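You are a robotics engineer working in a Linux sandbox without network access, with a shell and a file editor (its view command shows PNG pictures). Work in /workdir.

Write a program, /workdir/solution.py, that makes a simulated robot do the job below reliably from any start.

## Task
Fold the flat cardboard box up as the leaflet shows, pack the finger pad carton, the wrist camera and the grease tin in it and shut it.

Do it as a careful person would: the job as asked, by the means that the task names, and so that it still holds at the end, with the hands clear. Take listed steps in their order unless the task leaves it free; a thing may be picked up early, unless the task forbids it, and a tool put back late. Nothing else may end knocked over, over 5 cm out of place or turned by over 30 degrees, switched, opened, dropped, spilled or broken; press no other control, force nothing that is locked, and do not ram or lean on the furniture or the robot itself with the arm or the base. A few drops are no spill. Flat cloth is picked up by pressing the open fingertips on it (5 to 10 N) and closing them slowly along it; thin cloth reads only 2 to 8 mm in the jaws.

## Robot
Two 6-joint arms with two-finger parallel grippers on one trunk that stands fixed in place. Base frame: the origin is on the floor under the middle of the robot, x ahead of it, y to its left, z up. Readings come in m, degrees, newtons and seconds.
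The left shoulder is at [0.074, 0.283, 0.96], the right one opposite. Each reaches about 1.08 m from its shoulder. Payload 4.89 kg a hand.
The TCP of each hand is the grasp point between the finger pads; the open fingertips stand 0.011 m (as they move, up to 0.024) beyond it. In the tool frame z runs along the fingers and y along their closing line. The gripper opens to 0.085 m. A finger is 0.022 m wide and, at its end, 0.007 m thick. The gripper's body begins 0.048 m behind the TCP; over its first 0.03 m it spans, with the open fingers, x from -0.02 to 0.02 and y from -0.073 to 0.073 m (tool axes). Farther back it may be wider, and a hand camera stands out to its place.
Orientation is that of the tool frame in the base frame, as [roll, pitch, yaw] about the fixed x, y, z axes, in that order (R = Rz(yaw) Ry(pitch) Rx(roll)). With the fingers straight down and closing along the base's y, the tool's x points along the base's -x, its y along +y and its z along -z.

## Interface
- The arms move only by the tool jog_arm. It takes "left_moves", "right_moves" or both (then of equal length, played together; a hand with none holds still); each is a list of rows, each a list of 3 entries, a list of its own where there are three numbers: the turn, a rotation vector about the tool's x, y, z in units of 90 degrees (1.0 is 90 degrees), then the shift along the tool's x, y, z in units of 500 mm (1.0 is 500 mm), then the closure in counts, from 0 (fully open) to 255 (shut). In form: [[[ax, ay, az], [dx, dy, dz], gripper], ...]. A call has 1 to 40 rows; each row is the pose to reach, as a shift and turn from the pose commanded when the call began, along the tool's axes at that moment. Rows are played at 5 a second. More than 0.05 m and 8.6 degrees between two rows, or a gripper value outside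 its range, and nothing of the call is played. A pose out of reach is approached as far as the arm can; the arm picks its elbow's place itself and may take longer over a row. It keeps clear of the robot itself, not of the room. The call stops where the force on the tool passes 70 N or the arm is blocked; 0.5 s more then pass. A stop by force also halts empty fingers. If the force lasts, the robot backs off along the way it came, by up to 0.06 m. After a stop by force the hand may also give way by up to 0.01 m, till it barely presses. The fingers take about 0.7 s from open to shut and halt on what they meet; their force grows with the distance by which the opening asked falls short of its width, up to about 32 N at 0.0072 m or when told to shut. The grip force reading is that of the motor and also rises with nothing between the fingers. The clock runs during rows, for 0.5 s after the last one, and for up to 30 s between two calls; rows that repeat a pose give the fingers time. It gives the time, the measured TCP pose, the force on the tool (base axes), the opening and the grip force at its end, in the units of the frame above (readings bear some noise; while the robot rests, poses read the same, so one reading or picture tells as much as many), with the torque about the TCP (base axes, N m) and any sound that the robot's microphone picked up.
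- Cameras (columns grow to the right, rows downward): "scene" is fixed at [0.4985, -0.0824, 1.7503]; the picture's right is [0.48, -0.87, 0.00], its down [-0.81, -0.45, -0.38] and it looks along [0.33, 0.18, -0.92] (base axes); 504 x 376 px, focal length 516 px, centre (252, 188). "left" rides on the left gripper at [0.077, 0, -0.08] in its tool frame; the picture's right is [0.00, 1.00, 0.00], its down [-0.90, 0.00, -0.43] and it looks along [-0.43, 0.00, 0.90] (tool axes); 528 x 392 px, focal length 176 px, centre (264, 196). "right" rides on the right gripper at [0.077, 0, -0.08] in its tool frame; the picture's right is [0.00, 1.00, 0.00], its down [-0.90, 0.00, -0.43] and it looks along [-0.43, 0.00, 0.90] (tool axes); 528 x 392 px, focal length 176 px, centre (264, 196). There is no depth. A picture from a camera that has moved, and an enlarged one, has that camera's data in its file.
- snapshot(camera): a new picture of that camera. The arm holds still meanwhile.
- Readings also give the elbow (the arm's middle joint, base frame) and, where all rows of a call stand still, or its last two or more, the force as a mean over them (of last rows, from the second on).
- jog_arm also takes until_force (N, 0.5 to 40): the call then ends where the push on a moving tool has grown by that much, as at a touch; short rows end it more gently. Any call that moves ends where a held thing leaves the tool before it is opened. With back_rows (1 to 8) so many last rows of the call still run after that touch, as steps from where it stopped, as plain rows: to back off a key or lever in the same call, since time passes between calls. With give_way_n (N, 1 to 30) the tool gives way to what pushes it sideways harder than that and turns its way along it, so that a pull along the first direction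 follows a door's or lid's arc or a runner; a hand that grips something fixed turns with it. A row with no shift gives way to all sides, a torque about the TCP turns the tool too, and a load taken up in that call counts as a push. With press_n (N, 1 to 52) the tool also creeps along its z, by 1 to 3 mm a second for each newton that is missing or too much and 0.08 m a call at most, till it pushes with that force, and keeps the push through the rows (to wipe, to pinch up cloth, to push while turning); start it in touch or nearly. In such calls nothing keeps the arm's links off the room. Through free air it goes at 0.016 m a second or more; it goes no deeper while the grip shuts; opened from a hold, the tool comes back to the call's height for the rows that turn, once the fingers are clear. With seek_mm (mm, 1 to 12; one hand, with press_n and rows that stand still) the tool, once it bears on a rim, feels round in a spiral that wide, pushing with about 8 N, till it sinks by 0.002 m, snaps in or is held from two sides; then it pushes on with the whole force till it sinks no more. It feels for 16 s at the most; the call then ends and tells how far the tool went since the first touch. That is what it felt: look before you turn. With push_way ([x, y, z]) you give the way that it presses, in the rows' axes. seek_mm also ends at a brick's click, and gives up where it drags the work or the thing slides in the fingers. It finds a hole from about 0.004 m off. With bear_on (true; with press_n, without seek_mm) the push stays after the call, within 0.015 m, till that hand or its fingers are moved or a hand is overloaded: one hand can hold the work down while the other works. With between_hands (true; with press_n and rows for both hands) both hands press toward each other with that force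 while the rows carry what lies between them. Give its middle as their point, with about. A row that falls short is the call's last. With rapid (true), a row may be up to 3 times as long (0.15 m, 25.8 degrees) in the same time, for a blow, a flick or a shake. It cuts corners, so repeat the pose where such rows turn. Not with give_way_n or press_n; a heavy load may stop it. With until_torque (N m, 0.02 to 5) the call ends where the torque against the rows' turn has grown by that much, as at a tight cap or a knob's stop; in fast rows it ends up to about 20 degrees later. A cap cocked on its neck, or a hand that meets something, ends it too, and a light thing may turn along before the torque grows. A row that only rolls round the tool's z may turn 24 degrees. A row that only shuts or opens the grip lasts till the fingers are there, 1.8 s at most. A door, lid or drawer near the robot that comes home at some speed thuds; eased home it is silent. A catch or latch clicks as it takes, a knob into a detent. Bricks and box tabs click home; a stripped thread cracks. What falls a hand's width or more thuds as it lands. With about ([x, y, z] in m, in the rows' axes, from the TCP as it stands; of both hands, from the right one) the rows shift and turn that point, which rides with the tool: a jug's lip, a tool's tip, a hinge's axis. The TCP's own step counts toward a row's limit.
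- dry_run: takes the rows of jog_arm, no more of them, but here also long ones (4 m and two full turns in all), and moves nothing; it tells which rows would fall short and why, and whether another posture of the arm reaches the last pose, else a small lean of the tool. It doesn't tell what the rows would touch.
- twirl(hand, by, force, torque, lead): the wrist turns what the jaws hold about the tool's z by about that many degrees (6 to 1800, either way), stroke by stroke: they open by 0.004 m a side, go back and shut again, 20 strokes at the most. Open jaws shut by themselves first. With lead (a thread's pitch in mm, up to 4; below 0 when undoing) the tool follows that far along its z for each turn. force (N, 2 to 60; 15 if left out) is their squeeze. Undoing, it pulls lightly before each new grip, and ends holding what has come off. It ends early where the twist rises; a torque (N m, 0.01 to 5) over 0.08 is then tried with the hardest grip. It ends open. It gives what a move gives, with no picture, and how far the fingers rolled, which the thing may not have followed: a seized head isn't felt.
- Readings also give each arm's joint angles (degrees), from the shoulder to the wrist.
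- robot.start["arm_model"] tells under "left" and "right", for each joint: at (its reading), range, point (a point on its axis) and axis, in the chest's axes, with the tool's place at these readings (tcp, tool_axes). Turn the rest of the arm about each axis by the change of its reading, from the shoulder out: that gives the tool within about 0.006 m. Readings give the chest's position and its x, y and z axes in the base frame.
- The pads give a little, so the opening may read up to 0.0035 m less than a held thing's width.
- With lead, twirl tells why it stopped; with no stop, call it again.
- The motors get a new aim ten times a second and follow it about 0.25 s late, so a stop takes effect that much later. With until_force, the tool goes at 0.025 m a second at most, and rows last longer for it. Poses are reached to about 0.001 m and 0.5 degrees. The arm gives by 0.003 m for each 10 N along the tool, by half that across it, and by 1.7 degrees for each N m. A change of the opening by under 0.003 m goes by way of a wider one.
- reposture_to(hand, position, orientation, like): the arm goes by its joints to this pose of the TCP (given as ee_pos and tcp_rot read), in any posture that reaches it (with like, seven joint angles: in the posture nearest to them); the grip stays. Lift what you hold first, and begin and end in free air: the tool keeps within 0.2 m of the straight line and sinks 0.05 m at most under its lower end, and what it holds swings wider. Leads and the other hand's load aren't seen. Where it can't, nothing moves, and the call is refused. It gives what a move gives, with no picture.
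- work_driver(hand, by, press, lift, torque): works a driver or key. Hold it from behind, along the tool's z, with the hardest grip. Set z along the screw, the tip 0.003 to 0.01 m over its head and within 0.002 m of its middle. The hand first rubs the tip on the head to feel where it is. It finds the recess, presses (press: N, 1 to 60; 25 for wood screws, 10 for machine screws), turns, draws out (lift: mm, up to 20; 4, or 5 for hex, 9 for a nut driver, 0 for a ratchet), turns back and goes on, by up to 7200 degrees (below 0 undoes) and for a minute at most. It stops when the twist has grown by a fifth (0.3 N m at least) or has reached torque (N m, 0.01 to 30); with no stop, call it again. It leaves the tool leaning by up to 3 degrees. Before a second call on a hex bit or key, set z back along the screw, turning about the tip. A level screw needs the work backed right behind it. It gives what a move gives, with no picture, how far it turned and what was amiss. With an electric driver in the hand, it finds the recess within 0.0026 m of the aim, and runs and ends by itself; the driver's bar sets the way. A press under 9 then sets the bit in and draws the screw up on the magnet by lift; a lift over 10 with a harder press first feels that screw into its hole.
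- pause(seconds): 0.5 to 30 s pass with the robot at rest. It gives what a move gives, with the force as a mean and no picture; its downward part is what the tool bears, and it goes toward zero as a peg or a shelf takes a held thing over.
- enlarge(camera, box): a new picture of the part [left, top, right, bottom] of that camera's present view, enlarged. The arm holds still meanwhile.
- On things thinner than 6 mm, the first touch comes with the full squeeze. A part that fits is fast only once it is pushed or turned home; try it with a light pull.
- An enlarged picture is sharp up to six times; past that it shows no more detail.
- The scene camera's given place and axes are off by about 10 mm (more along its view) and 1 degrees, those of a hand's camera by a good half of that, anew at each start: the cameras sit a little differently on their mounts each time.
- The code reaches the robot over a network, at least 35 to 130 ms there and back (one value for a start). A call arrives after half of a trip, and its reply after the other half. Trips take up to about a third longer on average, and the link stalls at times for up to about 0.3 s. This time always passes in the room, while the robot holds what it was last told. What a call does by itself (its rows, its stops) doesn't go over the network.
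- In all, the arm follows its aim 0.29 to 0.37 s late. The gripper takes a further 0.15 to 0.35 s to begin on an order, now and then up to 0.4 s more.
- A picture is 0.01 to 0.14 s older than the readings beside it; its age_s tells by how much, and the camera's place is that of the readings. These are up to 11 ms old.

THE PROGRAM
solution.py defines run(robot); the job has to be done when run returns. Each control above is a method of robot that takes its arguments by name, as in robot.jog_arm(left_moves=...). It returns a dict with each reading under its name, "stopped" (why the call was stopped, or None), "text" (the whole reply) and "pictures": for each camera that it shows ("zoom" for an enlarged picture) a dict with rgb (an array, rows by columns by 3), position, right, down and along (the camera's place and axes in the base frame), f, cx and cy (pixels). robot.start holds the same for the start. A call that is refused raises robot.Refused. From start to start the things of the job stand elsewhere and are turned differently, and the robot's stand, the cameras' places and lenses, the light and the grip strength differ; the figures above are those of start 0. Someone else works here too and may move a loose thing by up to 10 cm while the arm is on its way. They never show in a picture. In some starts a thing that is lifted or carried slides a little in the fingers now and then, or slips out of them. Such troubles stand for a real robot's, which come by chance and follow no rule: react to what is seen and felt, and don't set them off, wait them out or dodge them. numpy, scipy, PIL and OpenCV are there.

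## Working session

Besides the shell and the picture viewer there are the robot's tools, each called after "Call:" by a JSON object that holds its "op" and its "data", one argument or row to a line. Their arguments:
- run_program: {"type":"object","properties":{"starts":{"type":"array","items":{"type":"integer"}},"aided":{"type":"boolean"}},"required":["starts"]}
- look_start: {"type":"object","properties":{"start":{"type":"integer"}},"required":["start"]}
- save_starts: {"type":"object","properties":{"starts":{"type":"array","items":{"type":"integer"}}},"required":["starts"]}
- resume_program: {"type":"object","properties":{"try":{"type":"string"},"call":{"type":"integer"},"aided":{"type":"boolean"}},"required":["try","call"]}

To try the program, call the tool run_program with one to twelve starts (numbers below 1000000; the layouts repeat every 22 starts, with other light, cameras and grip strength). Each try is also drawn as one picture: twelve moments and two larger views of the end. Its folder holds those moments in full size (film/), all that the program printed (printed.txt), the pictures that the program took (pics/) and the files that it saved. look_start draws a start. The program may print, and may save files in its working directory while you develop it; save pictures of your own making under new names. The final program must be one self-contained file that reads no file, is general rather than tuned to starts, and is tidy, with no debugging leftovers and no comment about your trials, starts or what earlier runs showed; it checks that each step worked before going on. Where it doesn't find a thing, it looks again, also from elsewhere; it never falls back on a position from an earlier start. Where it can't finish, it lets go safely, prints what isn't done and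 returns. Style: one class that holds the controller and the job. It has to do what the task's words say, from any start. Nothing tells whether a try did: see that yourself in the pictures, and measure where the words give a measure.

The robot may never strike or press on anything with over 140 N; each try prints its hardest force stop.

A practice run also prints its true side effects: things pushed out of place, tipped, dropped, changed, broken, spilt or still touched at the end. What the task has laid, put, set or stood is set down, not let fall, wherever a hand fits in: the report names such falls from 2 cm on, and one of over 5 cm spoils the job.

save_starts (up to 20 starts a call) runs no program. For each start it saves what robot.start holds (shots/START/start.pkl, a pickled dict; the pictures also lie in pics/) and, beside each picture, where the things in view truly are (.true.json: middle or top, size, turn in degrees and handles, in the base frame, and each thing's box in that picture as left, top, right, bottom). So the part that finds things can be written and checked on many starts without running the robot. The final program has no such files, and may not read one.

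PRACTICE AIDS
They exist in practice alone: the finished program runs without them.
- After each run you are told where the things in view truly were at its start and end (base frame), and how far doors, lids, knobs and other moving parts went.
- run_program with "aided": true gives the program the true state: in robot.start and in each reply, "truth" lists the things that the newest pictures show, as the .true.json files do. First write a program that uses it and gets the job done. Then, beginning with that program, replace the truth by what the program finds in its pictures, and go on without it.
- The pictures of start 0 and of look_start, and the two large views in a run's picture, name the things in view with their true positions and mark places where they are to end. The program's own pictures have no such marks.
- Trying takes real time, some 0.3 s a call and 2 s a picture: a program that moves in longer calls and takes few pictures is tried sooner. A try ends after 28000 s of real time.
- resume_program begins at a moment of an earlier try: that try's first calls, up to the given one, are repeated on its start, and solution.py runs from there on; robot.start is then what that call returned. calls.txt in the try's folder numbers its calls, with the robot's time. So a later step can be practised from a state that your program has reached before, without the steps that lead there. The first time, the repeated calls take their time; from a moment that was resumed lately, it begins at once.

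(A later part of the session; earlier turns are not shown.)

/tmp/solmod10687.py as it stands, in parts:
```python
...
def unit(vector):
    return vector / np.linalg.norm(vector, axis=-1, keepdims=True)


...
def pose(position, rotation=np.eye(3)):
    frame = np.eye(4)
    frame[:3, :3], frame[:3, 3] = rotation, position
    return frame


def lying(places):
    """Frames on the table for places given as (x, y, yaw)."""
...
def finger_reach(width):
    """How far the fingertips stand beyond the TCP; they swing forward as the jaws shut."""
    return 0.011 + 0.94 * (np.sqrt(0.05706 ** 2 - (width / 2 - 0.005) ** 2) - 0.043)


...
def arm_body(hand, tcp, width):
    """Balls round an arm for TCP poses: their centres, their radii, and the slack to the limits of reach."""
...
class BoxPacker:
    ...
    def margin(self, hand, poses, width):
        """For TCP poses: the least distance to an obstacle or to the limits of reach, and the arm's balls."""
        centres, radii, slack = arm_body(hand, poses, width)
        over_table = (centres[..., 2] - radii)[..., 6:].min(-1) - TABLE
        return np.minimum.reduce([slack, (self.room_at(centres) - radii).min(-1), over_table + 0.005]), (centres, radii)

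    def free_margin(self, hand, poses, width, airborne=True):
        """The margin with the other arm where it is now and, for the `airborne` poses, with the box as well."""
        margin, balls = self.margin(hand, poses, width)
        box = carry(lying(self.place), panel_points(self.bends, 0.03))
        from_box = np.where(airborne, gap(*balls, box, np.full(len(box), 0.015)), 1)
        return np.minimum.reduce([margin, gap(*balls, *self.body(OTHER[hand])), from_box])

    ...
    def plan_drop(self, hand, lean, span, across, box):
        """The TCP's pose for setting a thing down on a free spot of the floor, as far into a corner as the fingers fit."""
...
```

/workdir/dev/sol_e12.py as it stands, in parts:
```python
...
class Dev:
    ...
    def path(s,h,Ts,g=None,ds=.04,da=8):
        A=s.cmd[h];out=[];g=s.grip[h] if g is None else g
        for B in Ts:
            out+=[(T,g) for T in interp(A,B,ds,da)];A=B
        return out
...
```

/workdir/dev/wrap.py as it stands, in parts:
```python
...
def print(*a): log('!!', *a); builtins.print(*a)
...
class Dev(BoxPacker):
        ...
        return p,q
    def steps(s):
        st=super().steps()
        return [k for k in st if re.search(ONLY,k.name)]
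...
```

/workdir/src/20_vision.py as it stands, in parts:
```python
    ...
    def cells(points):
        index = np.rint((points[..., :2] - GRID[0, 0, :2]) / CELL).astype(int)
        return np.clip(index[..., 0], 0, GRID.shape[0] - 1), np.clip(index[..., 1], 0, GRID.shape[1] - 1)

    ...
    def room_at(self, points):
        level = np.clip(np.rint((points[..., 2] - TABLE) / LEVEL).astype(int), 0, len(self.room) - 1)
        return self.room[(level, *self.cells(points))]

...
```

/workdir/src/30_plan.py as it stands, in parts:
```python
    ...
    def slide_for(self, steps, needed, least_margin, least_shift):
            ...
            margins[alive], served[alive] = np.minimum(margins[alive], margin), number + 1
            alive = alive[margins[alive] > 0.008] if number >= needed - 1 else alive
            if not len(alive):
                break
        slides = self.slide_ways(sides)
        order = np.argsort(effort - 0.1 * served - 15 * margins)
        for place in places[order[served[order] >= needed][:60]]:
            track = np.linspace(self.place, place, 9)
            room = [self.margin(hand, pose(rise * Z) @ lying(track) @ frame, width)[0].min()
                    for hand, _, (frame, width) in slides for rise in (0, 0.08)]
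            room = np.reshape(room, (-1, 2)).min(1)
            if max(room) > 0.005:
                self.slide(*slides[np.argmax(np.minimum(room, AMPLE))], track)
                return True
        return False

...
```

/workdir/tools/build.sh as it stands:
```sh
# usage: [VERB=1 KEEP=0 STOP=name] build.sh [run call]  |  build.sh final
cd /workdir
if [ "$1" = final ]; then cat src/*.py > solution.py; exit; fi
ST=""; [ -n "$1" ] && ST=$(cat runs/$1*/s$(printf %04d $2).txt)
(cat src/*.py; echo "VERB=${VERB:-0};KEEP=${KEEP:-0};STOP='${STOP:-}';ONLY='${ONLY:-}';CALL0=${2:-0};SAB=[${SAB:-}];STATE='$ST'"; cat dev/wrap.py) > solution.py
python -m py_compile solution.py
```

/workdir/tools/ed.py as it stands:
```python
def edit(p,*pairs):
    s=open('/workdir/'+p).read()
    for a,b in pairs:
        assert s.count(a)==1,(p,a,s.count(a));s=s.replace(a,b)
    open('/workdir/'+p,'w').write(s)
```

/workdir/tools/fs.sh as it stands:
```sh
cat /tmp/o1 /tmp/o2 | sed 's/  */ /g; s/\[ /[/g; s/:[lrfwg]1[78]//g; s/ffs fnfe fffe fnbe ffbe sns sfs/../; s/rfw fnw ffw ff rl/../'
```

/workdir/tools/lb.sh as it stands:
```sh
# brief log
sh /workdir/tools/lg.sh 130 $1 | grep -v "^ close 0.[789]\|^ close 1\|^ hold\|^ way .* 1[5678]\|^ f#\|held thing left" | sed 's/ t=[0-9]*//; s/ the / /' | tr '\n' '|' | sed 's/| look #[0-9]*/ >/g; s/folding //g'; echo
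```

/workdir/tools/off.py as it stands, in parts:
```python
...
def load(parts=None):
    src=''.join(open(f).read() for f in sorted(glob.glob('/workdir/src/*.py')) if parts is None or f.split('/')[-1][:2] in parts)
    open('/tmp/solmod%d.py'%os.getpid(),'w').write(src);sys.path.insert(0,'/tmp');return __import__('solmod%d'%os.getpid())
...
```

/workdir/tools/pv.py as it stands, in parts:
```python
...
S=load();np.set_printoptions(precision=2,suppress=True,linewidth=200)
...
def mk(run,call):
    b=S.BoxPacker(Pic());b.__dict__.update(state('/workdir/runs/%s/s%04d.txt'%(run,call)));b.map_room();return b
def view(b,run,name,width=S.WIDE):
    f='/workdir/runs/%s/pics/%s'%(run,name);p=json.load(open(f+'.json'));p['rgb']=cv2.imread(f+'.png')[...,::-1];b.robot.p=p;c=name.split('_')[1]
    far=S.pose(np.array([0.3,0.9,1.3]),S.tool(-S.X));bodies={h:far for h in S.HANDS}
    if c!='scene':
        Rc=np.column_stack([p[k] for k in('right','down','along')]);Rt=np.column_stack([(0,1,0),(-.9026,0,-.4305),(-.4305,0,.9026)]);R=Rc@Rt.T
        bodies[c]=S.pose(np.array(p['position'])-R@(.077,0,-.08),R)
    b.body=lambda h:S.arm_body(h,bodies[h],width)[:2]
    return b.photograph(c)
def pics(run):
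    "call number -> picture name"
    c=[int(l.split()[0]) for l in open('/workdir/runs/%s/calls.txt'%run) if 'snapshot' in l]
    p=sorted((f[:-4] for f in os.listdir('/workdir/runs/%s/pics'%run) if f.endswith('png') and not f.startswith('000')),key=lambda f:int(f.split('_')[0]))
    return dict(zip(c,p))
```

```bash
cd /workdir && for r in 032_start4 032_start0; do sed -n '/^packing/,/^shut/p' runs/$r/log.txt | grep -v "way\|close" | cut -c1-110; done; python - <<'E'
import sys;sys.path.insert(0,'tools')
from ed import edit
edit('src/30_plan.py',("room = [self.margin(hand, pose(rise * Z) @ lying(track) @ frame, width)[0].min()","room = [self.free_margin(hand, pose(rise * Z) @ lying(track) @ frame, width, False).min()"))
E
(python tools/fake.py 18 > /tmp/o1 2>&1 &  python tools/fake.py 8 > /tmp/o2 2>&1; wait); sh tools/fs.sh; ONLY=packing VERB=1 KEEP=1 sh tools/build.sh
```

```text
packing the finger pad carton #364 t=877
  drag
  look #376 0.99 [1.3 0.9 0.1]  
packing the finger pad carton #376 t=910
  carry left lean 8 span 70 [-46.7  36. ] [  -1.7   -1.  -178.4]
  look #399 0.99 [ 1.1  0.4 -0.1]  
packing the wrist camera #399 t=955
  carry right lean 0 span 30 [48. 44.] [   0.4    4.  -179.5]
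  look #422 0.98 [ 1.2  1.  -0.1] fbe=81(82) 
packing the grease tin #422 t=1001
  carry right lean 0 span 46 [ 48. -28.] None
  look #449 0.99 [1.2 0.7 0.1]  
shutting the lid #449 t=1059
packing the finger pad carton #371 t=874
  carry left lean 23 span 44 [-40.   43.3] [  -1.8   -0.6 -180. ]
  look #394 0.99 [-0.6 -0.5 -0.1]  
packing the wrist camera #394 t=916
  drag
  look #406 0.98 [-0.7 -0.5 -0.1]  
packing the wrist camera #406 t=947
  carry right lean 0 span 30 [32. 52.] [-0.1  1.9 -1.2]
  look #429 0.98 [-0.7 -0.6  0. ] fbe=80(82) 
packing the grease tin #429 t=987
  carry right lean 0 span 46 [ 48. -28.] None
  look #456 0.98 [-0.7 -0.6  0.1]  
shutting the lid #456 t=1038
18 fns:r15 [slide rn [-8 -8 -16]] .. .. pfpc (l 0 44 [-40 36]) pwc (r 0 30 [-48 -36]) pgt (l 39 46 [190 -140]) pgt (l 0 46 [48 36]) sl 347 45s
8 fns [slide rn [-6 -6 -8]] .. .. pfpc (r 0 44 [-40 36]) pwc (r 0 30 [48 44]) pgt (r 23 46 [55 -28]) sl 329 42s
```

```bash
cd /workdir && python - <<'E'
import sys;sys.path.insert(0,'tools')
from ed import edit
edit('dev/wrap.py',("    def steps(s):\n","    def plan_drop(s,h,l,sp,a,box): return super().plan_drop(h,l,sp,a,np.r_[box,[[1,1,1]]])\n    def steps(s):\n"))
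E
ONLY=packing VERB=1 KEEP=1 sh tools/build.sh
```

```text
(no output)
```

Call:
{"op": "run_program", "data": {
  "starts": [47,40,64,46,48,52],
  "aided": true
}}

```text
start 47: the program ran to its end; ended at 371 s after 157 calls; force stops 0; side effects: none; picture: runs/037_start47/film.png
truly, at the start (base frame, m): flat cardboard box middle [0.772, 0.081, 0.741], turned 64.0 degrees; finger pad carton middle [0.981, -0.083, 0.75], turned 68.0 degrees; flat cardboard box inside top [0.771, 0.082, 0.743], turned 64.0 degrees; wrist camera middle [0.902, -0.267, 0.749], turned 57.0 degrees; grease tin middle [1.084, -0.147, 0.749], turned 161.0 degrees; flat cardboard box right back ear middle [0.724, 0.237, 0.741], turned to 0.0 degrees (shut 90.0, open 0.0); flat cardboard box back wall middle [0.671, 0.131, 0.741], turned to -0.0 degrees (shut 90.0, open 0.0); flat cardboard box right lid wing middle [0.619, 0.277, 0.741], turned to 0.0 degrees (shut 90.0, open 0.0); flat cardboard box lid middle [0.574, 0.179, 0.741], turned to 0.0 degrees (shut 90.0, open 0.0); flat cardboard box right side middle [0.825, 0.187, 0.741], turned to 0.0 degrees (shut 90.0, open 0.0); flat cardboard box left back ear middle [0.619, 0.025, 0.741], turned to 0.0 degrees (shut 90.0, open 0.0); flat cardboard box lid flap middle [0.481, 0.225, 0.741], turned to 0.0 degrees (shut 90.0, open 0.0); flat cardboard box left lid wing middle [0.523, 0.084, 0.741], turned to 0.0 degrees (shut 90.0, open 0.0); flat cardboard box left side middle [0.72, -0.025, 0.741], turned to 0.0 degrees (shut 90.0, open 0.0); flat cardboard box right front ear middle [0.925, 0.136, 0.741], turned to -0.0 degrees (shut 90.0, open 0.0); flat cardboard box left front ear middle [0.821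, -0.075, 0.741], turned to -0.0 degrees (shut 90.0, open 0.0)
truly, at the end (base frame, m): flat cardboard box middle [0.76, 0.078, 0.741], turned 63.0 degrees; finger pad carton middle [0.707, 0.052, 0.753], turned 153.0 degrees; flat cardboard box inside top [0.758, 0.079, 0.743], turned 63.0 degrees; wrist camera middle [0.735, 0.143, 0.752], turned 63.0 degrees; grease tin middle [1.075, -0.149, 0.749], turned 160.0 degrees; flat cardboard box lid middle [0.562, 0.179, 0.742], turned to -0.0 degrees (shut 90.0, open 0.0); flat cardboard box right lid wing middle [0.608, 0.276, 0.742], turned to 0.0 degrees (shut 90.0, open 0.0); flat cardboard box lid flap middle [0.47, 0.225, 0.741], turned to 0.0 degrees (shut 90.0, open 0.0); flat cardboard box left side middle [0.706, -0.027, 0.742], turned to 0.0 degrees (shut 90.0, open 0.0); flat cardboard box left back ear middle [0.606, 0.024, 0.742], turned to 0.0 degrees (shut 90.0, open 0.0); flat cardboard box back wall middle [0.659, 0.13, 0.742], turned to 0.0 degrees (shut 90.0, open 0.0); flat cardboard box right back ear middle [0.713, 0.235, 0.742], turned to 0.0 degrees (shut 90.0, open 0.0); flat cardboard box left lid wing middle [0.511, 0.084, 0.742], turned to 0.0 degrees (shut 90.0, open 0.0); flat cardboard box left front ear middle [0.807, -0.078, 0.742], turned to 0.0 degrees (shut 90.0, open 0.0); flat cardboard box right side middle [0.813, 0.184, 0.742], turned to 0.0 degrees (shut 90.0, open 0.0)
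truly, parts that move: flat cardboard box right back ear turns from 90 (shut) to 0 (open) degrees: 0 at the start, 0 to 0 on the way, 0 at the end; flat cardboard box back wall turns from 90 (shut) to 0 (open) degrees: -0 at the start, -0 to -0 on the way, 0 at the end; flat cardboard box right lid wing turns from 90 (shut) to 0 (open) degrees: 0 at the start, 0 to 0 on the way, 0 at the end; flat cardboard box lid turns from 90 (shut) to 0 (open) degrees: 0 at the start, 0 to 0 on the way, -0 at the end; flat cardboard box right side turns from 90 (shut) to 0 (open) degrees: 0 at the start, 0 to 0 on the way, 0 at the end; flat cardboard box left back ear turns from 90 (shut) to 0 (open) degrees: 0 at the start, 0 to 0 on the way, 0 at the end; flat cardboard box lid flap turns from 90 (shut) to 0 (open) degrees: 0 at the start, 0 to 0 on the way, 0 at the end; flat cardboard box left lid wing turns from 90 (shut) to 0 (open) degrees: 0 at the start, 0 to 0 on the way, 0 at the end
packing the grease tin: the fingers came down on the grease tin
packing the grease tin: the grease tin is not where it was
packing the grease tin: the fingers came down on the grease tin
packing the grease tin: the fingers came down on the grease tin
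packing the grease tin: the fingers came down on the grease tin
Stopped: packing the grease tin fails again and again. Not done: packing the grease tin

start 40: the program ran to its end; ended at 301 s after 132 calls; force stops 0; side effects: none; picture: runs/037_start40/film.png
truly, at the start (base frame, m): flat cardboard box middle [0.701, 0.275, 0.741], turned 58.0 degrees; finger pad carton middle [0.89, 0.094, 0.75], turned 38.0 degrees; flat cardboard box inside top [0.7, 0.276, 0.743], turned 58.0 degrees; wrist camera middle [0.873, -0.067, 0.749], turned 162.0 degrees; grease tin middle [1.049, 0.109, 0.749], turned -9.0 degrees; flat cardboard box right back ear middle [0.669, 0.435, 0.741], turned to 0.0 degrees (shut 90.0, open 0.0); flat cardboard box back wall middle [0.605, 0.336, 0.741], turned to -0.0 degrees (shut 90.0, open 0.0); flat cardboard box right lid wing middle [0.569, 0.486, 0.741], turned to 0.0 degrees (shut 90.0, open 0.0); flat cardboard box lid middle [0.514, 0.393, 0.741], turned to 0.0 degrees (shut 90.0, open 0.0); flat cardboard box right side middle [0.764, 0.375, 0.741], turned to 0.0 degrees (shut 90.0, open 0.0); flat cardboard box lid flap middle [0.427, 0.449, 0.741], turned to 0.0 degrees (shut 90.0, open 0.0); flat cardboard box left lid wing middle [0.454, 0.304, 0.741], turned to 0.0 degrees (shut 90.0, open 0.0); flat cardboard box left front ear middle [0.733, 0.115, 0.741], turned to -0.0 degrees (shut 90.0, open 0.0); flat cardboard box left back ear middle [0.543, 0.236, 0.741], turned to 0.0 degrees (shut 90.0, open 0.0); tennis ball middle [0.961, -0.002, 0.777], turned -35.0 degrees; flat cardboard box left side middle [0.638, 0.175, 0.741], turned to 0.0 degrees (shut 90.0, open 0.0)
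truly, at the end (base frame, m): flat cardboard box middle [0.655, 0.206, 0.741], turned 53.0 degrees; finger pad carton middle [0.599, 0.188, 0.753], turned 143.0 degrees; flat cardboard box inside top [0.653, 0.207, 0.743], turned 53.0 degrees; wrist camera middle [0.659, 0.138, 0.752], turned -127.0 degrees; grease tin middle [0.649, 0.27, 0.752], turned 54.0 degrees; flat cardboard box lid middle [0.477, 0.338, 0.742], turned to -0.0 degrees (shut 90.0, open 0.0); flat cardboard box right lid wing middle [0.539, 0.427, 0.742], turned to 0.0 degrees (shut 90.0, open 0.0); flat cardboard box lid flap middle [0.394, 0.4, 0.741], turned to 0.0 degrees (shut 90.0, open 0.0); flat cardboard box left side middle [0.584, 0.111, 0.742], turned to 0.1 degrees (shut 90.0, open 0.0); flat cardboard box left back ear middle [0.494, 0.179, 0.742], turned to 0.1 degrees (shut 90.0, open 0.0); flat cardboard box back wall middle [0.564, 0.274, 0.742], turned to 0.0 degrees (shut 90.0, open 0.0); flat cardboard box left lid wing middle [0.41, 0.254, 0.742], turned to 0.1 degrees (shut 90.0, open 0.0); flat cardboard box right back ear middle [0.635, 0.368, 0.742], turned to 0.2 degrees (shut 90.0, open 0.0); flat cardboard box left front ear middle [0.674, 0.044, 0.742], turned to 0.2 degrees (shut 90.0, open 0.0); flat cardboard box right side middle [0.725, 0.301, 0.742], turned to 0.1 degrees (shut 90.0, open 0.0); flat cardboard box front wall middle [0.745, 0.138, 0.742], turned to 0.2 degrees (shut 90.0, open 0.0)
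truly, parts that move: flat cardboard box right back ear turns from 90 (shut) to 0 (open) degrees: 0 at the start, 0 to 0.2 on the way, 0.2 at the end; flat cardboard box back wall turns from 90 (shut) to 0 (open) degrees: -0 at the start, -0 to -0 on the way, 0 at the end; flat cardboard box right lid wing turns from 90 (shut) to 0 (open) degrees: 0 at the start, 0 to 0 on the way, 0 at the end; flat cardboard box lid turns from 90 (shut) to 0 (open) degrees: 0 at the start, 0 to 0 on the way, -0 at the end; flat cardboard box right side turns from 90 (shut) to 0 (open) degrees: 0 at the start, 0 to 0.1 on the way, 0.1 at the end; flat cardboard box lid flap turns from 90 (shut) to 0 (open) degrees: 0 at the start, 0 to 0 on the way, 0 at the end; flat cardboard box left lid wing turns from 90 (shut) to 0 (open) degrees: 0 at the start, 0 to 0.1 on the way, 0.1 at the end; flat cardboard box left front ear turns from 90 (shut) to 0 (open) degrees: -0 at the start, -0 to 0.2 on the way, 0.2 at the end
The box is folded, packed and shut.

start 64: the program ran to its end; ended at 289 s after 126 calls; force stops 0; side effects: none; picture: runs/037_start64/film.png
truly, at the start (base frame, m): flat cardboard box middle [0.761, 0.161, 0.741], turned 71.0 degrees; finger pad carton middle [0.878, -0.151, 0.75], turned 139.0 degrees; flat cardboard box inside top [0.76, 0.162, 0.743], turned 71.0 degrees; wrist camera middle [0.813, -0.077, 0.749], turned -59.0 degrees; grease tin middle [1.034, 0.138, 0.749], turned 41.0 degrees; flat cardboard box right lid wing middle [0.583, 0.334, 0.741], turned to 0.0 degrees (shut 90.0, open 0.0); flat cardboard box lid flap middle [0.453, 0.264, 0.741], turned to 0.0 degrees (shut 90.0, open 0.0); flat cardboard box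 lid middle [0.552, 0.231, 0.741], turned to -0.0 degrees (shut 90.0, open 0.0); flat cardboard box right back ear middle [0.692, 0.309, 0.741], turned to 0.0 degrees (shut 90.0, open 0.0); flat cardboard box back wall middle [0.654, 0.197, 0.741], turned to -0.0 degrees (shut 90.0, open 0.0); flat cardboard box left side middle [0.724, 0.049, 0.741], turned to 0.0 degrees (shut 90.0, open 0.0); flat cardboard box left lid wing middle [0.514, 0.13, 0.741], turned to 0.0 degrees (shut 90.0, open 0.0); flat cardboard box left back ear middle [0.617, 0.085, 0.741], turned to 0.0 degrees (shut 90.0, open 0.0); flat cardboard box left front ear middle [0.831, 0.013, 0.741], turned to -0.0 degrees (shut 90.0, open 0.0); flat cardboard box right side middle [0.799, 0.273, 0.741], turned to -0.0 degrees (shut 90.0, open 0.0)
truly, at the end (base frame, m): flat cardboard box middle [0.657, 0.157, 0.741], turned 69.0 degrees; finger pad carton middle [0.923, -0.206, 0.75], turned 138.0 degrees; flat cardboard box inside top [0.656, 0.158, 0.743], turned 69.0 degrees; wrist camera middle [0.813, -0.077, 0.749], turned -59.0 degrees; grease tin middle [1.034, 0.138, 0.749], turned 41.0 degrees; flat cardboard box right lid wing middle [0.487, 0.339, 0.742], turned to 0.0 degrees (shut 90.0, open 0.0); flat cardboard box right back ear middle [0.596, 0.308, 0.742], turned to 0.2 degrees (shut 90.0, open 0.0); flat cardboard box left back ear middle [0.509, 0.088, 0.742], turned to 0.1 degrees (shut 90.0, open 0.0); flat cardboard box left side middle [0.614, 0.047, 0.742], turned to 0.2 degrees (shut 90.0, open 0.0); flat cardboard box lid middle [0.451, 0.238, 0.742], turned to -0.0 degrees (shut 90.0, open 0.0); flat cardboard box left lid wing middle [0.409, 0.139, 0.742], turned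 to -0.0 degrees (shut 90.0, open 0.0); flat cardboard box back wall middle [0.552, 0.198, 0.742], turned to 0.0 degrees (shut 90.0, open 0.0); flat cardboard box lid flap middle [0.355, 0.276, 0.741], turned to 0.0 degrees (shut 90.0, open 0.0); flat cardboard box right side middle [0.7, 0.267, 0.742], turned to 0.2 degrees (shut 90.0, open 0.0); flat cardboard box left front ear middle [0.719, 0.006, 0.742], turned to 0.0 degrees (shut 90.0, open 0.0)
truly, parts that move: flat cardboard box right lid wing turns from 90 (shut) to 0 (open) degrees: 0 at the start, 0 to 0 on the way, 0 at the end; flat cardboard box lid flap turns from 90 (shut) to 0 (open) degrees: 0 at the start, 0 to 0 on the way, 0 at the end; flat cardboard box lid turns from 90 (shut) to 0 (open) degrees: -0 at the start, -0 to -0 on the way, -0 at the end; flat cardboard box right back ear turns from 90 (shut) to 0 (open) degrees: 0 at the start, 0 to 0.2 on the way, 0.2 at the end; flat cardboard box back wall turns from 90 (shut) to 0 (open) degrees: -0 at the start, -0 to -0 on the way, 0 at the end; flat cardboard box left side turns from 90 (shut) to 0 (open) degrees: 0 at the start, 0 to 0.2 on the way, 0.2 at the end; flat cardboard box left lid wing turns from 90 (shut) to 0 (open) degrees: 0 at the start, 0 to 0 on the way, -0 at the end; flat cardboard box left back ear turns from 90 (shut) to 0 (open) degrees: 0 at the start, 0 to 0.1 on the way, 0.1 at the end
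packing the finger pad carton: no hand can get at the finger pad carton
packing the finger pad carton: no hand can get at the finger pad carton
packing the finger pad carton: no hand can get at the finger pad carton
packing the finger pad carton: no hand can get at the finger pad carton
Stopped: packing the finger pad carton fails again and again. Not done: packing the finger pad carton, packing the wrist camera, packing the grease tin

start 46: the program ran to its end; ended at 289 s after 73 calls; force stops 0; side effects: none; picture: runs/037_start46/film.png
truly, at the start (base frame, m): flat cardboard box middle [0.758, 0.025, 0.741], turned 58.0 degrees; finger pad carton middle [0.856, -0.313, 0.75], turned 68.0 degrees; flat cardboard box inside top [0.756, 0.026, 0.743], turned 58.0 degrees; wrist camera middle [1.08, -0.183, 0.749], turned -78.0 degrees; grease tin middle [0.918, -0.237, 0.749], turned 24.0 degrees; flat cardboard box lid middle [0.569, 0.142, 0.741], turned to 0.0 degrees (shut 90.0, open 0.0); flat cardboard box right lid wing middle [0.623, 0.235, 0.741], turned to 0.0 degrees (shut 90.0, open 0.0); flat cardboard box back wall middle [0.661, 0.085, 0.741], turned to -0.0 degrees (shut 90.0, open 0.0); flat cardboard box lid flap middle [0.481, 0.196, 0.741], turned to 0.0 degrees (shut 90.0, open 0.0); flat cardboard box right back ear middle [0.724, 0.185, 0.741], turned to 0.0 degrees (shut 90.0, open 0.0); flat cardboard box left lid wing middle [0.51, 0.052, 0.741], turned to 0.0 degrees (shut 90.0, open 0.0); flat cardboard box left back ear middle [0.6, -0.016, 0.741], turned to 0.0 degrees (shut 90.0, open 0.0); box leaflet middle [0.871, 0.269, 0.873], turned -41.0 degrees; flat cardboard box right side middle [0.82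, 0.126, 0.741], turned to 0.0 degrees (shut 90.0, open 0.0); flat cardboard box left front ear middle [0.791, -0.134, 0.741], turned to -0.0 degrees (shut 90.0, open 0.0); flat cardboard box left side middle [0.695, -0.075, 0.741], turned to 0.0 degrees (shut 90.0, open 0.0)
truly, at the end (base frame, m): flat cardboard box middle [0.758, 0.026, 0.741], turned 58.0 degrees; finger pad carton middle [0.705, 0.002, 0.753], turned 148.0 degrees; flat cardboard box inside top [0.756, 0.026, 0.743], turned 58.0 degrees; wrist camera middle [1.142, -0.11, 0.749], turned -84.0 degrees; grease tin middle [0.918, -0.237, 0.749], turned 24.0 degrees; flat cardboard box lid middle [0.569, 0.142, 0.742], turned to -0.0 degrees (shut 90.0, open 0.0); flat cardboard box lid flap middle [0.481, 0.196, 0.741], turned to 0.0 degrees (shut 90.0, open 0.0); flat cardboard box right lid wing middle [0.623, 0.235, 0.742], turned to -0.0 degrees (shut 90.0, open 0.0); flat cardboard box left lid wing middle [0.51, 0.052, 0.742], turned to 0.0 degrees (shut 90.0, open 0.0); flat cardboard box left side middle [0.696, -0.075, 0.742], turned to 0.0 degrees (shut 90.0, open 0.0); flat cardboard box back wall middle [0.661, 0.085, 0.742], turned to 0.0 degrees (shut 90.0, open 0.0); flat cardboard box left back ear middle [0.6, -0.016, 0.742], turned to 0.0 degrees (shut 90.0, open 0.0); flat cardboard box right back ear middle [0.724, 0.185, 0.742], turned to 0.0 degrees (shut 90.0, open 0.0); flat cardboard box left front ear middle [0.791, -0.134, 0.742], turned to -0.0 degrees (shut 90.0, open 0.0); box leaflet middle [0.871, 0.269, 0.873], turned -41.0 degrees; flat cardboard box front wall middle [0.854, -0.034, 0.741], turned to -0.0 degrees (shut 90.0, open 0.0)
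truly, parts that move: flat cardboard box lid turns from 90 (shut) to 0 (open) degrees: 0 at the start, 0 to 0 on the way, -0 at the end; flat cardboard box right lid wing turns from 90 (shut) to 0 (open) degrees: 0 at the start, 0 to 0 on the way, -0 at the end; flat cardboard box back wall turns from 90 (shut) to 0 (open) degrees: -0 at the start, -0 to -0 on the way, 0 at the end; flat cardboard box lid flap turns from 90 (shut) to 0 (open) degrees: 0 at the start, 0 to 0 on the way, 0 at the end; flat cardboard box right back ear turns from 90 (shut) to 0 (open) degrees: 0 at the start, 0 to 0 on the way, 0 at the end; flat cardboard box left lid wing turns from 90 (shut) to 0 (open) degrees: 0 at the start, 0 to 0 on the way, 0 at the end; flat cardboard box left back ear turns from 90 (shut) to 0 (open) degrees: 0 at the start, 0 to 0 on the way, 0 at the end; flat cardboard box right side turns from 90 (shut) to 0 (open) degrees: 0 at the start, 0 to 0 on the way, 0 at the end
packing the wrist camera: the wrist camera is not where it was
packing the wrist camera: no hand can get at the wrist camera
packing the wrist camera: no hand can get at the wrist camera
packing the wrist camera: no hand can get at the wrist camera
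packing the wrist camera: no hand can get at the wrist camera
packing the wrist camera: no hand can get at the wrist camera
Stopped: packing the wrist camera fails again and again. Not done: packing the wrist camera, packing the grease tin

start 48: the program ran to its end; ended at 295 s after 83 calls; force stops 0; side effects: none; picture: runs/037_start48/film.png
truly, at the start (base frame, m): flat cardboard box middle [0.686, 0.061, 0.741], turned 59.0 degrees; finger pad carton middle [1.03, -0.056, 0.75], turned 124.0 degrees; flat cardboard box inside top [0.685, 0.062, 0.743], turned 59.0 degrees; wrist camera middle [0.802, -0.185, 0.749], turned 112.0 degrees; grease tin middle [0.891, -0.098, 0.749], turned -49.0 degrees; box leaflet middle [0.938, 0.322, 0.873], turned -28.0 degrees; flat cardboard box right back ear middle [0.651, 0.22, 0.741], turned to 0.0 degrees (shut 90.0, open 0.0); flat cardboard box right side middle [0.748, 0.162, 0.741], turned to 0.0 degrees (shut 90.0, open 0.0); flat cardboard box right lid wing middle [0.55, 0.27, 0.741], turned to 0.0 degrees (shut 90.0, open 0.0); flat cardboard box back wall middle [0.589, 0.12, 0.741], turned to -0.0 degrees (shut 90.0, open 0.0); flat cardboard box right front ear middle [0.844, 0.104, 0.741], turned to -0.0 degrees (shut 90.0, open 0.0); flat cardboard box lid middle [0.497, 0.176, 0.741], turned to 0.0 degrees (shut 90.0, open 0.0); flat cardboard box left side middle [0.625, -0.04, 0.741], turned to 0.0 degrees (shut 90.0, open 0.0); flat cardboard box left back ear middle [0.529, 0.019, 0.741], turned to 0.0 degrees (shut 90.0, open 0.0); flat cardboard box left front ear middle [0.721, -0.098, 0.741], turned to -0.0 degrees (shut 90.0, open 0.0); flat cardboard box lid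 flap middle [0.409, 0.229, 0.741], turned to 0.0 degrees (shut 90.0, open 0.0)
truly, at the end (base frame, m): flat cardboard box middle [0.643, 0.047, 0.741], turned 57.0 degrees; finger pad carton middle [1.112, -0.098, 0.75], turned 132.0 degrees; flat cardboard box inside top [0.641, 0.048, 0.743], turned 57.0 degrees; wrist camera middle [0.802, -0.185, 0.749], turned 112.0 degrees; grease tin middle [0.891, -0.098, 0.749], turned -49.0 degrees; flat cardboard box right lid wing middle [0.513, 0.259, 0.742], turned to 0.1 degrees (shut 90.0, open 0.0); flat cardboard box lid middle [0.457, 0.167, 0.741], turned to 0.0 degrees (shut 90.0, open 0.0); flat cardboard box left side middle [0.578, -0.052, 0.742], turned to 0.2 degrees (shut 90.0, open 0.0); flat cardboard box lid flap middle [0.37, 0.224, 0.741], turned to 0.0 degrees (shut 90.0, open 0.0); flat cardboard box right back ear middle [0.613, 0.207, 0.742], turned to 0.2 degrees (shut 90.0, open 0.0); flat cardboard box left back ear middle [0.484, 0.009, 0.742], turned to 0.1 degrees (shut 90.0, open 0.0); flat cardboard box back wall middle [0.548, 0.108, 0.741], turned to -0.0 degrees (shut 90.0, open 0.0); flat cardboard box left front ear middle [0.672, -0.114, 0.742], turned to 0.2 degrees (shut 90.0, open 0.0); flat cardboard box left lid wing middle [0.396, 0.079, 0.742], turned to 0.1 degrees (shut 90.0, open 0.0); flat cardboard box right side middle [0.707, 0.146, 0.742], turned to 0.2 degrees (shut 90.0, open 0.0)
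truly, parts that move: flat cardboard box right back ear turns from 90 (shut) to 0 (open) degrees: 0 at the start, 0 to 0.2 on the way, 0.2 at the end; flat cardboard box right side turns from 90 (shut) to 0 (open) degrees: 0 at the start, 0 to 0.2 on the way, 0.2 at the end; flat cardboard box right lid wing turns from 90 (shut) to 0 (open) degrees: 0 at the start, 0 to 0.1 on the way, 0.1 at the end; flat cardboard box back wall turns from 90 (shut) to 0 (open) degrees: -0 at the start, -0 to -0 on the way, -0 at the end; flat cardboard box right front ear turns from 90 (shut) to 0 (open) degrees: -0 at the start, -0 to 0.2 on the way, 0.2 at the end; flat cardboard box lid turns from 90 (shut) to 0 (open) degrees: 0 at the start, 0 to 0 on the way, 0 at the end; flat cardboard box left side turns from 90 (shut) to 0 (open) degrees: 0 at the start, 0 to 0.2 on the way, 0.2 at the end; flat cardboard box left back ear turns from 90 (shut) to 0 (open) degrees: 0 at the start, 0 to 0.1 on the way, 0.1 at the end
packing the finger pad carton: the finger pad carton is not where it was
packing the finger pad carton: no hand can get at the finger pad carton
packing the finger pad carton: no hand can get at the finger pad carton
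packing the finger pad carton: no hand can get at the finger pad carton
packing the finger pad carton: no hand can get at the finger pad carton
packing the finger pad carton: no hand can get at the finger pad carton
Stopped: packing the finger pad carton fails again and again. Not done: packing the finger pad carton, packing the wrist camera, packing the grease tin

start 52: the program ran to its end; ended at 237 s after 95 calls; force stops 0; side effects: none; picture: runs/037_start52/film.png
truly, at the start (base frame, m): flat cardboard box middle [0.647, 0.025, 0.741], turned 54.0 degrees; finger pad carton middle [0.86, -0.116, 0.75], turned 45.0 degrees; flat cardboard box inside top [0.646, 0.026, 0.743], turned 54.0 degrees; wrist camera middle [0.802, -0.284, 0.749], turned -52.0 degrees; grease tin middle [1.026, -0.143, 0.749], turned 88.0 degrees; box leaflet middle [0.808, 0.312, 0.873], turned -36.0 degrees; flat cardboard box right back ear middle [0.624, 0.186, 0.741], turned to 0.0 degrees (shut 90.0, open 0.0); flat cardboard box right side middle [0.716, 0.121, 0.741], turned to 0.0 degrees (shut 90.0, open 0.0); flat cardboard box right lid wing middle [0.527, 0.243, 0.741], turned to 0.0 degrees (shut 90.0, open 0.0); flat cardboard box back wall middle [0.555, 0.09, 0.741], turned to -0.0 degrees (shut 90.0, open 0.0); flat cardboard box right front ear middle [0.807, 0.055, 0.741], turned to -0.0 degrees (shut 90.0, open 0.0); flat cardboard box lid middle [0.467, 0.153, 0.741], turned to 0.0 degrees (shut 90.0, open 0.0); flat cardboard box left front ear middle [0.67, -0.137, 0.741], turned to -0.0 degrees (shut 90.0, open 0.0); flat cardboard box front wall middle [0.739, -0.041, 0.741], turned to -0.0 degrees (shut 90.0, open 0.0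); flat cardboard box left side middle [0.578, -0.072, 0.741], turned to 0.0 degrees (shut 90.0, open 0.0); flat cardboard box wall top middle [0.764, -0.059, 0.741], turned to -0.0 degrees (shut 90.0, open 0.0)
truly, at the end (base frame, m): flat cardboard box middle [0.647, 0.025, 0.741], turned 54.0 degrees; finger pad carton middle [0.593, 0.006, 0.753], turned 145.0 degrees; flat cardboard box inside top [0.646, 0.026, 0.743], turned 54.0 degrees; wrist camera middle [0.632, 0.092, 0.752], turned 54.0 degrees; grease tin middle [0.706, 0.043, 0.752], turned 118.0 degrees; flat cardboard box right lid wing middle [0.527, 0.243, 0.742], turned to 0.0 degrees (shut 90.0, open 0.0); flat cardboard box lid middle [0.467, 0.153, 0.742], turned to -0.0 degrees (shut 90.0, open 0.0); flat cardboard box left side middle [0.579, -0.072, 0.742], turned to 0.0 degrees (shut 90.0, open 0.0); flat cardboard box right back ear middle [0.624, 0.186, 0.742], turned to 0.0 degrees (shut 90.0, open 0.0); flat cardboard box lid flap middle [0.383, 0.213, 0.741], turned to 0.0 degrees (shut 90.0, open 0.0); flat cardboard box left back ear middle [0.487, -0.006, 0.742], turned to 0.0 degrees (shut 90.0, open 0.0); flat cardboard box back wall middle [0.555, 0.09, 0.742], turned to 0.0 degrees (shut 90.0, open 0.0); flat cardboard box left front ear middle [0.67, -0.137, 0.742], turned to -0.0 degrees (shut 90.0, open 0.0); box leaflet middle [0.808, 0.312, 0.873], turned -36.0 degrees; flat cardboard box left lid wing middle [0.402, 0.068, 0.742], turned to -0.0 degrees (shut 90.0, open 0.0); flat cardboard box right side middle [0.716, 0.121, 0.742], turned to 0.0 degrees (shut 90.0, open 0.0)
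truly, parts that move: flat cardboard box right back ear turns from 90 (shut) to 0 (open) degrees: 0 at the start, 0 to 0 on the way, 0 at the end; flat cardboard box right side turns from 90 (shut) to 0 (open) degrees: 0 at the start, 0 to 0 on the way, 0 at the end; flat cardboard box right lid wing turns from 90 (shut) to 0 (open) degrees: 0 at the start, 0 to 0 on the way, 0 at the end; flat cardboard box back wall turns from 90 (shut) to 0 (open) degrees: -0 at the start, -0 to -0 on the way, 0 at the end; flat cardboard box right front ear turns from 90 (shut) to 0 (open) degrees: -0 at the start, -0 to -0 on the way, -0 at the end; flat cardboard box lid turns from 90 (shut) to 0 (open) degrees: 0 at the start, 0 to 0 on the way, -0 at the end; flat cardboard box left front ear turns from 90 (shut) to 0 (open) degrees: -0 at the start, -0 to -0 on the way, -0 at the end; flat cardboard box front wall turns from 90 (shut) to 0 (open) degrees: -0 at the start, -0 to -0 on the way, 0 at the end
The box is folded, packed and shut.
```

```bash
cd /workdir && for r in 47 40 64 46 48 52; do echo "== $r"; grep -v "^  close\|^  way\|packed\|^end" runs/037_start$r/log.txt | sed 's/packing the //; s/  */ /g; s/finger pad //;s/ t=[0-9]*//' | cut -c1-135 | awk 'NR<46' | tr '\n' '|' | sed 's/| look #[0-9]* [0-9.]* \[[^]]*\]/ >/g'; echo; done
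```

```text
== 47
survey 0.98 [772.1 80.1 63.7] |carton #26| slide left None [-20. 0. 0.]| look #42 0.99 MOVED [ 7.7 -2.2 -0.4] [-0.3 -0.4 0.1] | carry right lean 23 span 70 [-53. 36.] [-4. 0.3 -0.5]| see f 1.00 [ 2.3 -0.8] [-1.8 -0.5]| see f 1.00 [3.7 6.7] [0.5 1.8] > |wrist camera #65| carry right lean 0 span 30 [48. 52.] [-3. 2. -0.8]| see w 1.00 [ 3. -0.7] [-0. 1.3]| see w 1.00 [-1.5 -3. ] [-1.4 -2.8] > |grease tin #88| carry right lean 48 span 46 [-202.3 -201.3] [ -1.3 0.5 -164.8]| see g 1.00 [ 0.8 -0.8] [-0.5 -0.2]| m#94 r [1075.5 -146.1 761. ] [ 3.9 -0.9 -6.4] [1.4, 1.0, 1.2] [-0.07, 0.0, 0.02] T|!! grease tin: the fingers came down on the grease tin > |grease tin #99| drag| see g 0.66 [ 1.5 -0.8] [ 0.2 -0.2]| m#104 r [1074.1 -151.7 765.8] [ 0. -0.1 -27. ] [0.0, -1.1, 0.8] [0.0, -0.02, 0.01] T| m#105 r [ 900.6 -197.9 746.7] [-0.4 -0.2 19.2] [2.0, 2.3, 3.9] [0.04, -0.11, -0.01]  > |grease tin #111| carry right lean 0 span 46 [-48. -36.] [-164.6 -44.8 -133.8]| see g 0.00 [-12.8 -80.2] [-177.4 -125.1]|!! grease tin: the grease tin is not where it was > |grease tin #120| see g 1.00 [ 2.2 -69.8] [-0.6 -0.9]| carry right lean 48 span 46 [-220.9 -225. ] None| see g 1.00 [0. 0.8] [-0.6 -0.1]| m#130 r [1057.9 -148.4 765.8] [ 12.4 -0.5 -11.1] [-0.6, -0.6, 0.2] [-0.02, 0.02, 0.0] T|!! grease tin: the fingers came down on the grease tin > |grease tin #135| carry right lean 39 span 46 [-229.9 -229.4] [ -1.3 0.6 -133.8]| see g 1.00 [ 1.5 -1.5] [ 0.2 -0.9]| m#141 r [1060.6 -152.9 770.2] [ 12. 2.4 -16.1] [0.3, 0.5, 1.2] [-0.13, 0.0, 0.0] T|!! grease tin: the fingers came down on the grease tin > |grease tin #146| carry right lean 48 span 46 [-219.5 -223.7] [ -1.3 0.6 -135.6]|
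== 40
survey 0.99 [701.3 274.6 57.7] |carton #26| slide left None [-60. -80. 0.]| look #42 0.98 MOVED [13.5 10.8 -4.4] [-0.3 -0.7 0.1] | carry left lean 0 span 44 [-48. 36.] [-1.5 1.3 -0.5]| see f 0.92 [3. 0.8] [1.5 2. ]| see f 1.00 [ 3. -0.8] [ 1.4 -0.2] > |wrist camera #65| carry right lean 0 span 30 [-48. -44.] [ -1.7 1.8 -180.8]| see w 1.00 [ 3. -3.8] [ 1.3 -2. ]| see w 1.00 [-3.8 -4.5] [-1.4 -2.2] > |grease tin #88| carry left lean 40 span 46 [229.9 -56.4] [-0.7 -0.2 35.2]| see g 1.00 [1.5 0.8] [0.8 0.5]| see g 1.00 [11.2 -7.5] [ 0.7 -0.5] > |grease tin #109| carry left lean 0 span 46 [48. 44.] [-0.1 -0.5 -0.4]| see g 1.00 [0. 0.7] [-0.1 0.3]| see g 1.00 [-0. -0.8] [-0.6 -0.9] > |
== 64
survey 0.97 [761.8 159.9 71.6] |carton #26| slide left None [-60. -20. 0.]| look #42 0.99 MOVED [27.6 0.6 -1.9] [-0.7 -0.6 0.2] | slide left None [-40. 0. 0.]| look #58 0.99 MOVED [18.7 -4.1 -0.7] [-0.8 -0.6 0.1] | drag| see f 0.79 [-0.8 0.8] [-1.6 0.3]| m#63 l [ 875.7 -147.3 763.6] [ 0.3 0.4 -20.8] [0.2, 0.3, 1.0] [0.0, 0.02, 0.01] T| m#64 l [ 903.3 -176. 763.7] [0.7 0.3 0. ] [-2.8, 1.9, 6.8] [-0.01, -0.02, -0.02]  > |carton #70| drag| see f 0.79 [4.5 3.8] [2.5 3.8]| m#75 r [ 904. -178.8 759.9] [ -0.1 -0.1 -11.9] [-0.4, -1.0, 0.4] [-0.02, 0.01, -0.01] T| m#76 r [ 924. -212.9 759.7] [ 0. -0.5 0.2] [-1.3, 1.7, 5.4] [0.04, 0.02, 0.0]  > |carton #82| slide left None [-40. 40. 0.]| look #98 0.99 MOVED [ 22.4 -15. 0.7] [-0.4 -0.8 0.3] | drag|!! carton: no hand can get at the finger pad carton > |carton #101| drag|!! carton: no hand can get at the finger pad carton > |carton #104| slide left None [-60. 0. 0.]| look #120 1.00 MOVED [26.9 -5.2 -1.1] [-0.9 -0.8 0.2] | drag|!! carton: no hand can get at the finger pad carton > |carton #123| drag|!! carton: no hand can get at the finger pad carton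 > |carton #126|!! Stopped: carton fails again and again. Not done: packing the finger pad carton, packing the wrist camera, packing the grease tin|
== 46
survey 0.98 [758.5 24.6 58.2] |carton #26| carry right lean 0 span 44 [-48. 36.] None| see f 0.85 [ 2.3 -0.8] [1.3 1.8]| see f 1.00 [ 4.5 -1.5] [ 1.8 -0.8] > |wrist camera #49| drag| see w -0.26 [59.3 44.2] [ -5.7 -29.4]|!! wrist camera: the wrist camera is not where it was > |wrist camera #58| drag|!! wrist camera: no hand can get at the wrist camera > |wrist camera #61| drag|!! wrist camera: no hand can get at the wrist camera > |wrist camera #64| drag|!! wrist camera: no hand can get at the wrist camera > |wrist camera #67| drag|!! wrist camera: no hand can get at the wrist camera > |wrist camera #70| drag|!! wrist camera: no hand can get at the wrist camera > |wrist camera #73|!! Stopped: wrist camera fails again and again. Not done: packing the wrist camera, packing the grease tin|
== 48
survey 0.98 [685.9 61.4 58.9] |carton #26| drag| see f 0.20 [ 59.3 -40.5] [-26.1 3.2]|!! carton: the finger pad carton is not where it was > |carton #35| drag|!! carton: no hand can get at the finger pad carton > |carton #38| slide left None [-40. 40. 0.]| #49 ['row 3 (left hand): the held thing left the tool; the comman']| look #55 1.00 MOVED [ 23.3 -19.3 0.4] [0.7 0.3 0.1] | drag|!! carton: no hand can get at the finger pad carton > |carton #58| drag|!! carton: no hand can get at the finger pad carton > |carton #61| slide left None [-40. -40. 0.]| look #77 1.00 MOVED [12.9 4.8 -2.2] [0. 0.5 0.1] | drag|!! carton: no hand can get at the finger pad carton > |carton #80| drag|!! carton: no hand can get at the finger pad carton > |carton #83|!! Stopped: carton fails again and again. Not done: packing the finger pad carton, packing the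 wrist camera, packing the grease tin|
== 52
survey 0.98 [647.7 24.3 54.5] |carton #26| carry right lean 0 span 44 [-48. 36.] None| see f 0.91 [2.2 0.8] [1.5 2.4]| see f 1.00 [ 4.5 -0.8] [ 1.9 -0.6] > |wrist camera #49| carry right lean 0 span 30 [48. 52.] [0.2 2.4 1.4]| see w 1.00 [ 1.5 -1.5] [1.7 0.9]| see w 1.00 [-3. -2.3] [-1.7 -0.7] > |grease tin #72| carry right lean 23 span 46 [ 40.8 -36. ] [ -0.3 0.9 -108.6]| see g 1.00 [0.7 0. ] [0.5 0.9]| see g 0.99 [6. 6.] [ 0.7 -0.3] > |
```

```bash
cd /workdir && cat tools/exp.sh; cat dev/x.py | head -30; cat > /tmp/t.py <<'E'
import sys,re;sys.path.insert(0,'/workdir/tools')
from pv import *
r='037_start47';P=pics(r);b=mk(r,88)
# triangulate the ball
A=[];B=[]
for k in sorted(P):
    if k<88: continue
    v=view(b,r,P[k]);h=v['hues'];m=np.uint8((h[1]>.6)&(h[2]>4.4));n,l,st,ce=cv2.connectedComponentsWithStats(cv2.morphologyEx(m,cv2.MORPH_CLOSE,np.ones((5,5))))
    if n<2: continue
    i=1+np.argmax(st[1:,4])
    if st[i,4]<150 or st[i,4]>1500: continue
    d=S.unit(v['eye'][:3,:3]@np.append((ce[i]-v['centre'])/v['f'],1));M=np.eye(3)-np.outer(d,d);A.append(M);B.append(M@v['eye'][:3,3])
ball=np.linalg.lstsq(np.vstack(A),np.concatenate(B),rcond=None)[0];print(len(A),ball*1e3)
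i,j=b.cells(ball);print((b.clutter[i-9:i+10,j-9:j+10]*100).round().astype(int))
for k,tipp in((92,[1075.5,-146.1,761]),(128,[1057.9,-148.4,765.8]),(139,[1060.6,-152.9,770.2])):
    p=json.load(open('runs/%s/pics/%s.json'%(r,P[k])));Rc=np.column_stack([p[q] for q in('right','down','along')]);R=Rc@np.column_stack([(0,1,0),(-.9026,0,-.4305),(-.4305,0,.9026)]).T
    M=S.pose(np.array(tipp)/1e3-R[:,2]*S.finger_reach(.07),R);c,rad,sl=S.arm_body('right',M,.07)
    print('x',R[:,0],'z',R[:,2],'ball in tool',(ball-M[:3,3])@R*1e3,'gap',(np.linalg.norm(c-ball,axis=1)-rad-.033).min()*1e3,'table',(c[:,2]-rad-.74).round(3)[:17].min(),'slack',sl*1e3,'room',(b.room_at(c)-rad).min()*1e3)
E
python /tmp/t.py
```

```text
# usage: exp.sh run statecall file   (experiment(s) in file; state of that step's start)
cd /workdir; VERB=${VERB:-2} sh tools/build.sh $1 $2; cat $3 >> solution.py
cat >> solution.py <<'F'
def peek(s,tag=''):
    for h in HANDS: s.robot.snapshot(camera=h)
    T=s.robot.T;B=np.linalg.inv(lying(s.place))
    o=' '.join('%s=%.1f'%(ab(AB.get(k,k)),t['now']) for k,t in T.items() if 'now' in t and (not SHOW or any(w in k for w in SHOW)))
    log(tag,o,'err',s.err(),'z %.1f'%(T['box']['centre'][2]*1e3-740) if 'box' in T else '')
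    for h in HANDS:
        M=B@s.tcp(h);log('    ',h[0],(M[:3,3]+M[:3,2]*finger_reach(s.reading[h+'_opening']))*1e3,s.force(h),'open %.1f grip %.0f'%(s.reading[h+'_opening']*1e3,s.reading[h+'_grip_force']))
def run(robot):
    b=Resumed(Spy(robot));b.survey();b.width={h:b.reading[h+'_opening'] for h in HANDS}
    try: experiment(b)
    except Exception: log(traceback.format_exc())
F
python -m py_compile solution.py
SHOW=['wall','front ear','side']
def experiment(s):
    s.width={'left':0.0,'right':0.0095}
    peek(s,'touch')
    for f in (20,46):
        s.press('left',f);peek(s,'press %d'%f)
9 [1030.32 -247.33  752.25]
[[0 0 0 0 0 0 0 0 0 0 0 0 0 0 0 0 0 0 0]
 [0 0 0 0 0 0 0 0 0 0 0 0 0 0 0 0 0 0 0]
 [0 0 0 0 0 0 0 0 0 0 0 0 0 0 0 0 0 0 0]
 [0 0 0 0 0 0 0 0 0 0 0 0 0 0 0 0 0 0 0]
 [0 0 0 0 0 0 0 0 0 0 0 0 0 0 0 0 0 0 0]
 [0 0 0 0 0 0 7 7 7 8 8 8 0 0 0 0 0 0 0]
 [0 0 0 0 6 6 7 7 7 8 8 8 0 0 0 0 0 0 0]
 [1 1 1 0 6 6 7 7 7 8 8 8 0 0 0 0 0 0 0]
 [1 1 1 0 6 6 7 7 7 7 7 7 0 0 0 0 0 0 0]
 [1 2 3 4 5 6 7 7 7 7 7 7 6 0 0 0 0 0 0]
 [0 2 3 4 5 6 6 7 7 7 7 7 6 0 0 0 0 0 0]
 [0 2 3 4 5 5 6 6 6 6 6 6 6 0 0 0 0 0 0]
 [0 2 3 3 4 5 5 5 6 6 6 6 6 0 0 0 0 0 0]
 [0 1 2 3 4 4 5 5 5 5 5 5 5 0 0 0 0 0 0]
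 [0 1 2 2 3 4 4 4 5 5 5 4 4 0 0 0 0 0 0]
 [0 0 1 2 3 3 3 4 4 4 4 4 0 0 0 0 0 0 0]
 [0 0 1 2 2 2 3 3 3 3 3 3 0 0 0 0 0 0 0]
 [0 0 0 1 2 2 2 2 2 2 2 0 0 0 0 0 0 0 0]
 [0 0 0 1 1 1 2 2 2 1 0 0 0 0 0 0 0 0 0]]
x [ 0.67 -0.04  0.75] z [ 0.74 -0.05 -0.67] ball in tool [-32.73 103.85  -6.38] gap 23.178263404564678 table 0.017 slack -2.3572846106457632 room 2.9999996647238727
x [ 0.67 -0.04  0.74] z [ 0.74 -0.05 -0.67] ball in tool [-24.35 100.49   9.66] gap 23.201038289119026 table 0.022 slack -1.5859846364525085 room 8.999997854232788
x [-0.75 -0.15 -0.64] z [ 0.63  0.13 -0.77] ball in tool [ 48.34 -86.75  -0.92] gap 21.698394321203825 table 0.027 slack 17.823860127136882 room -3.0000004470348354
```

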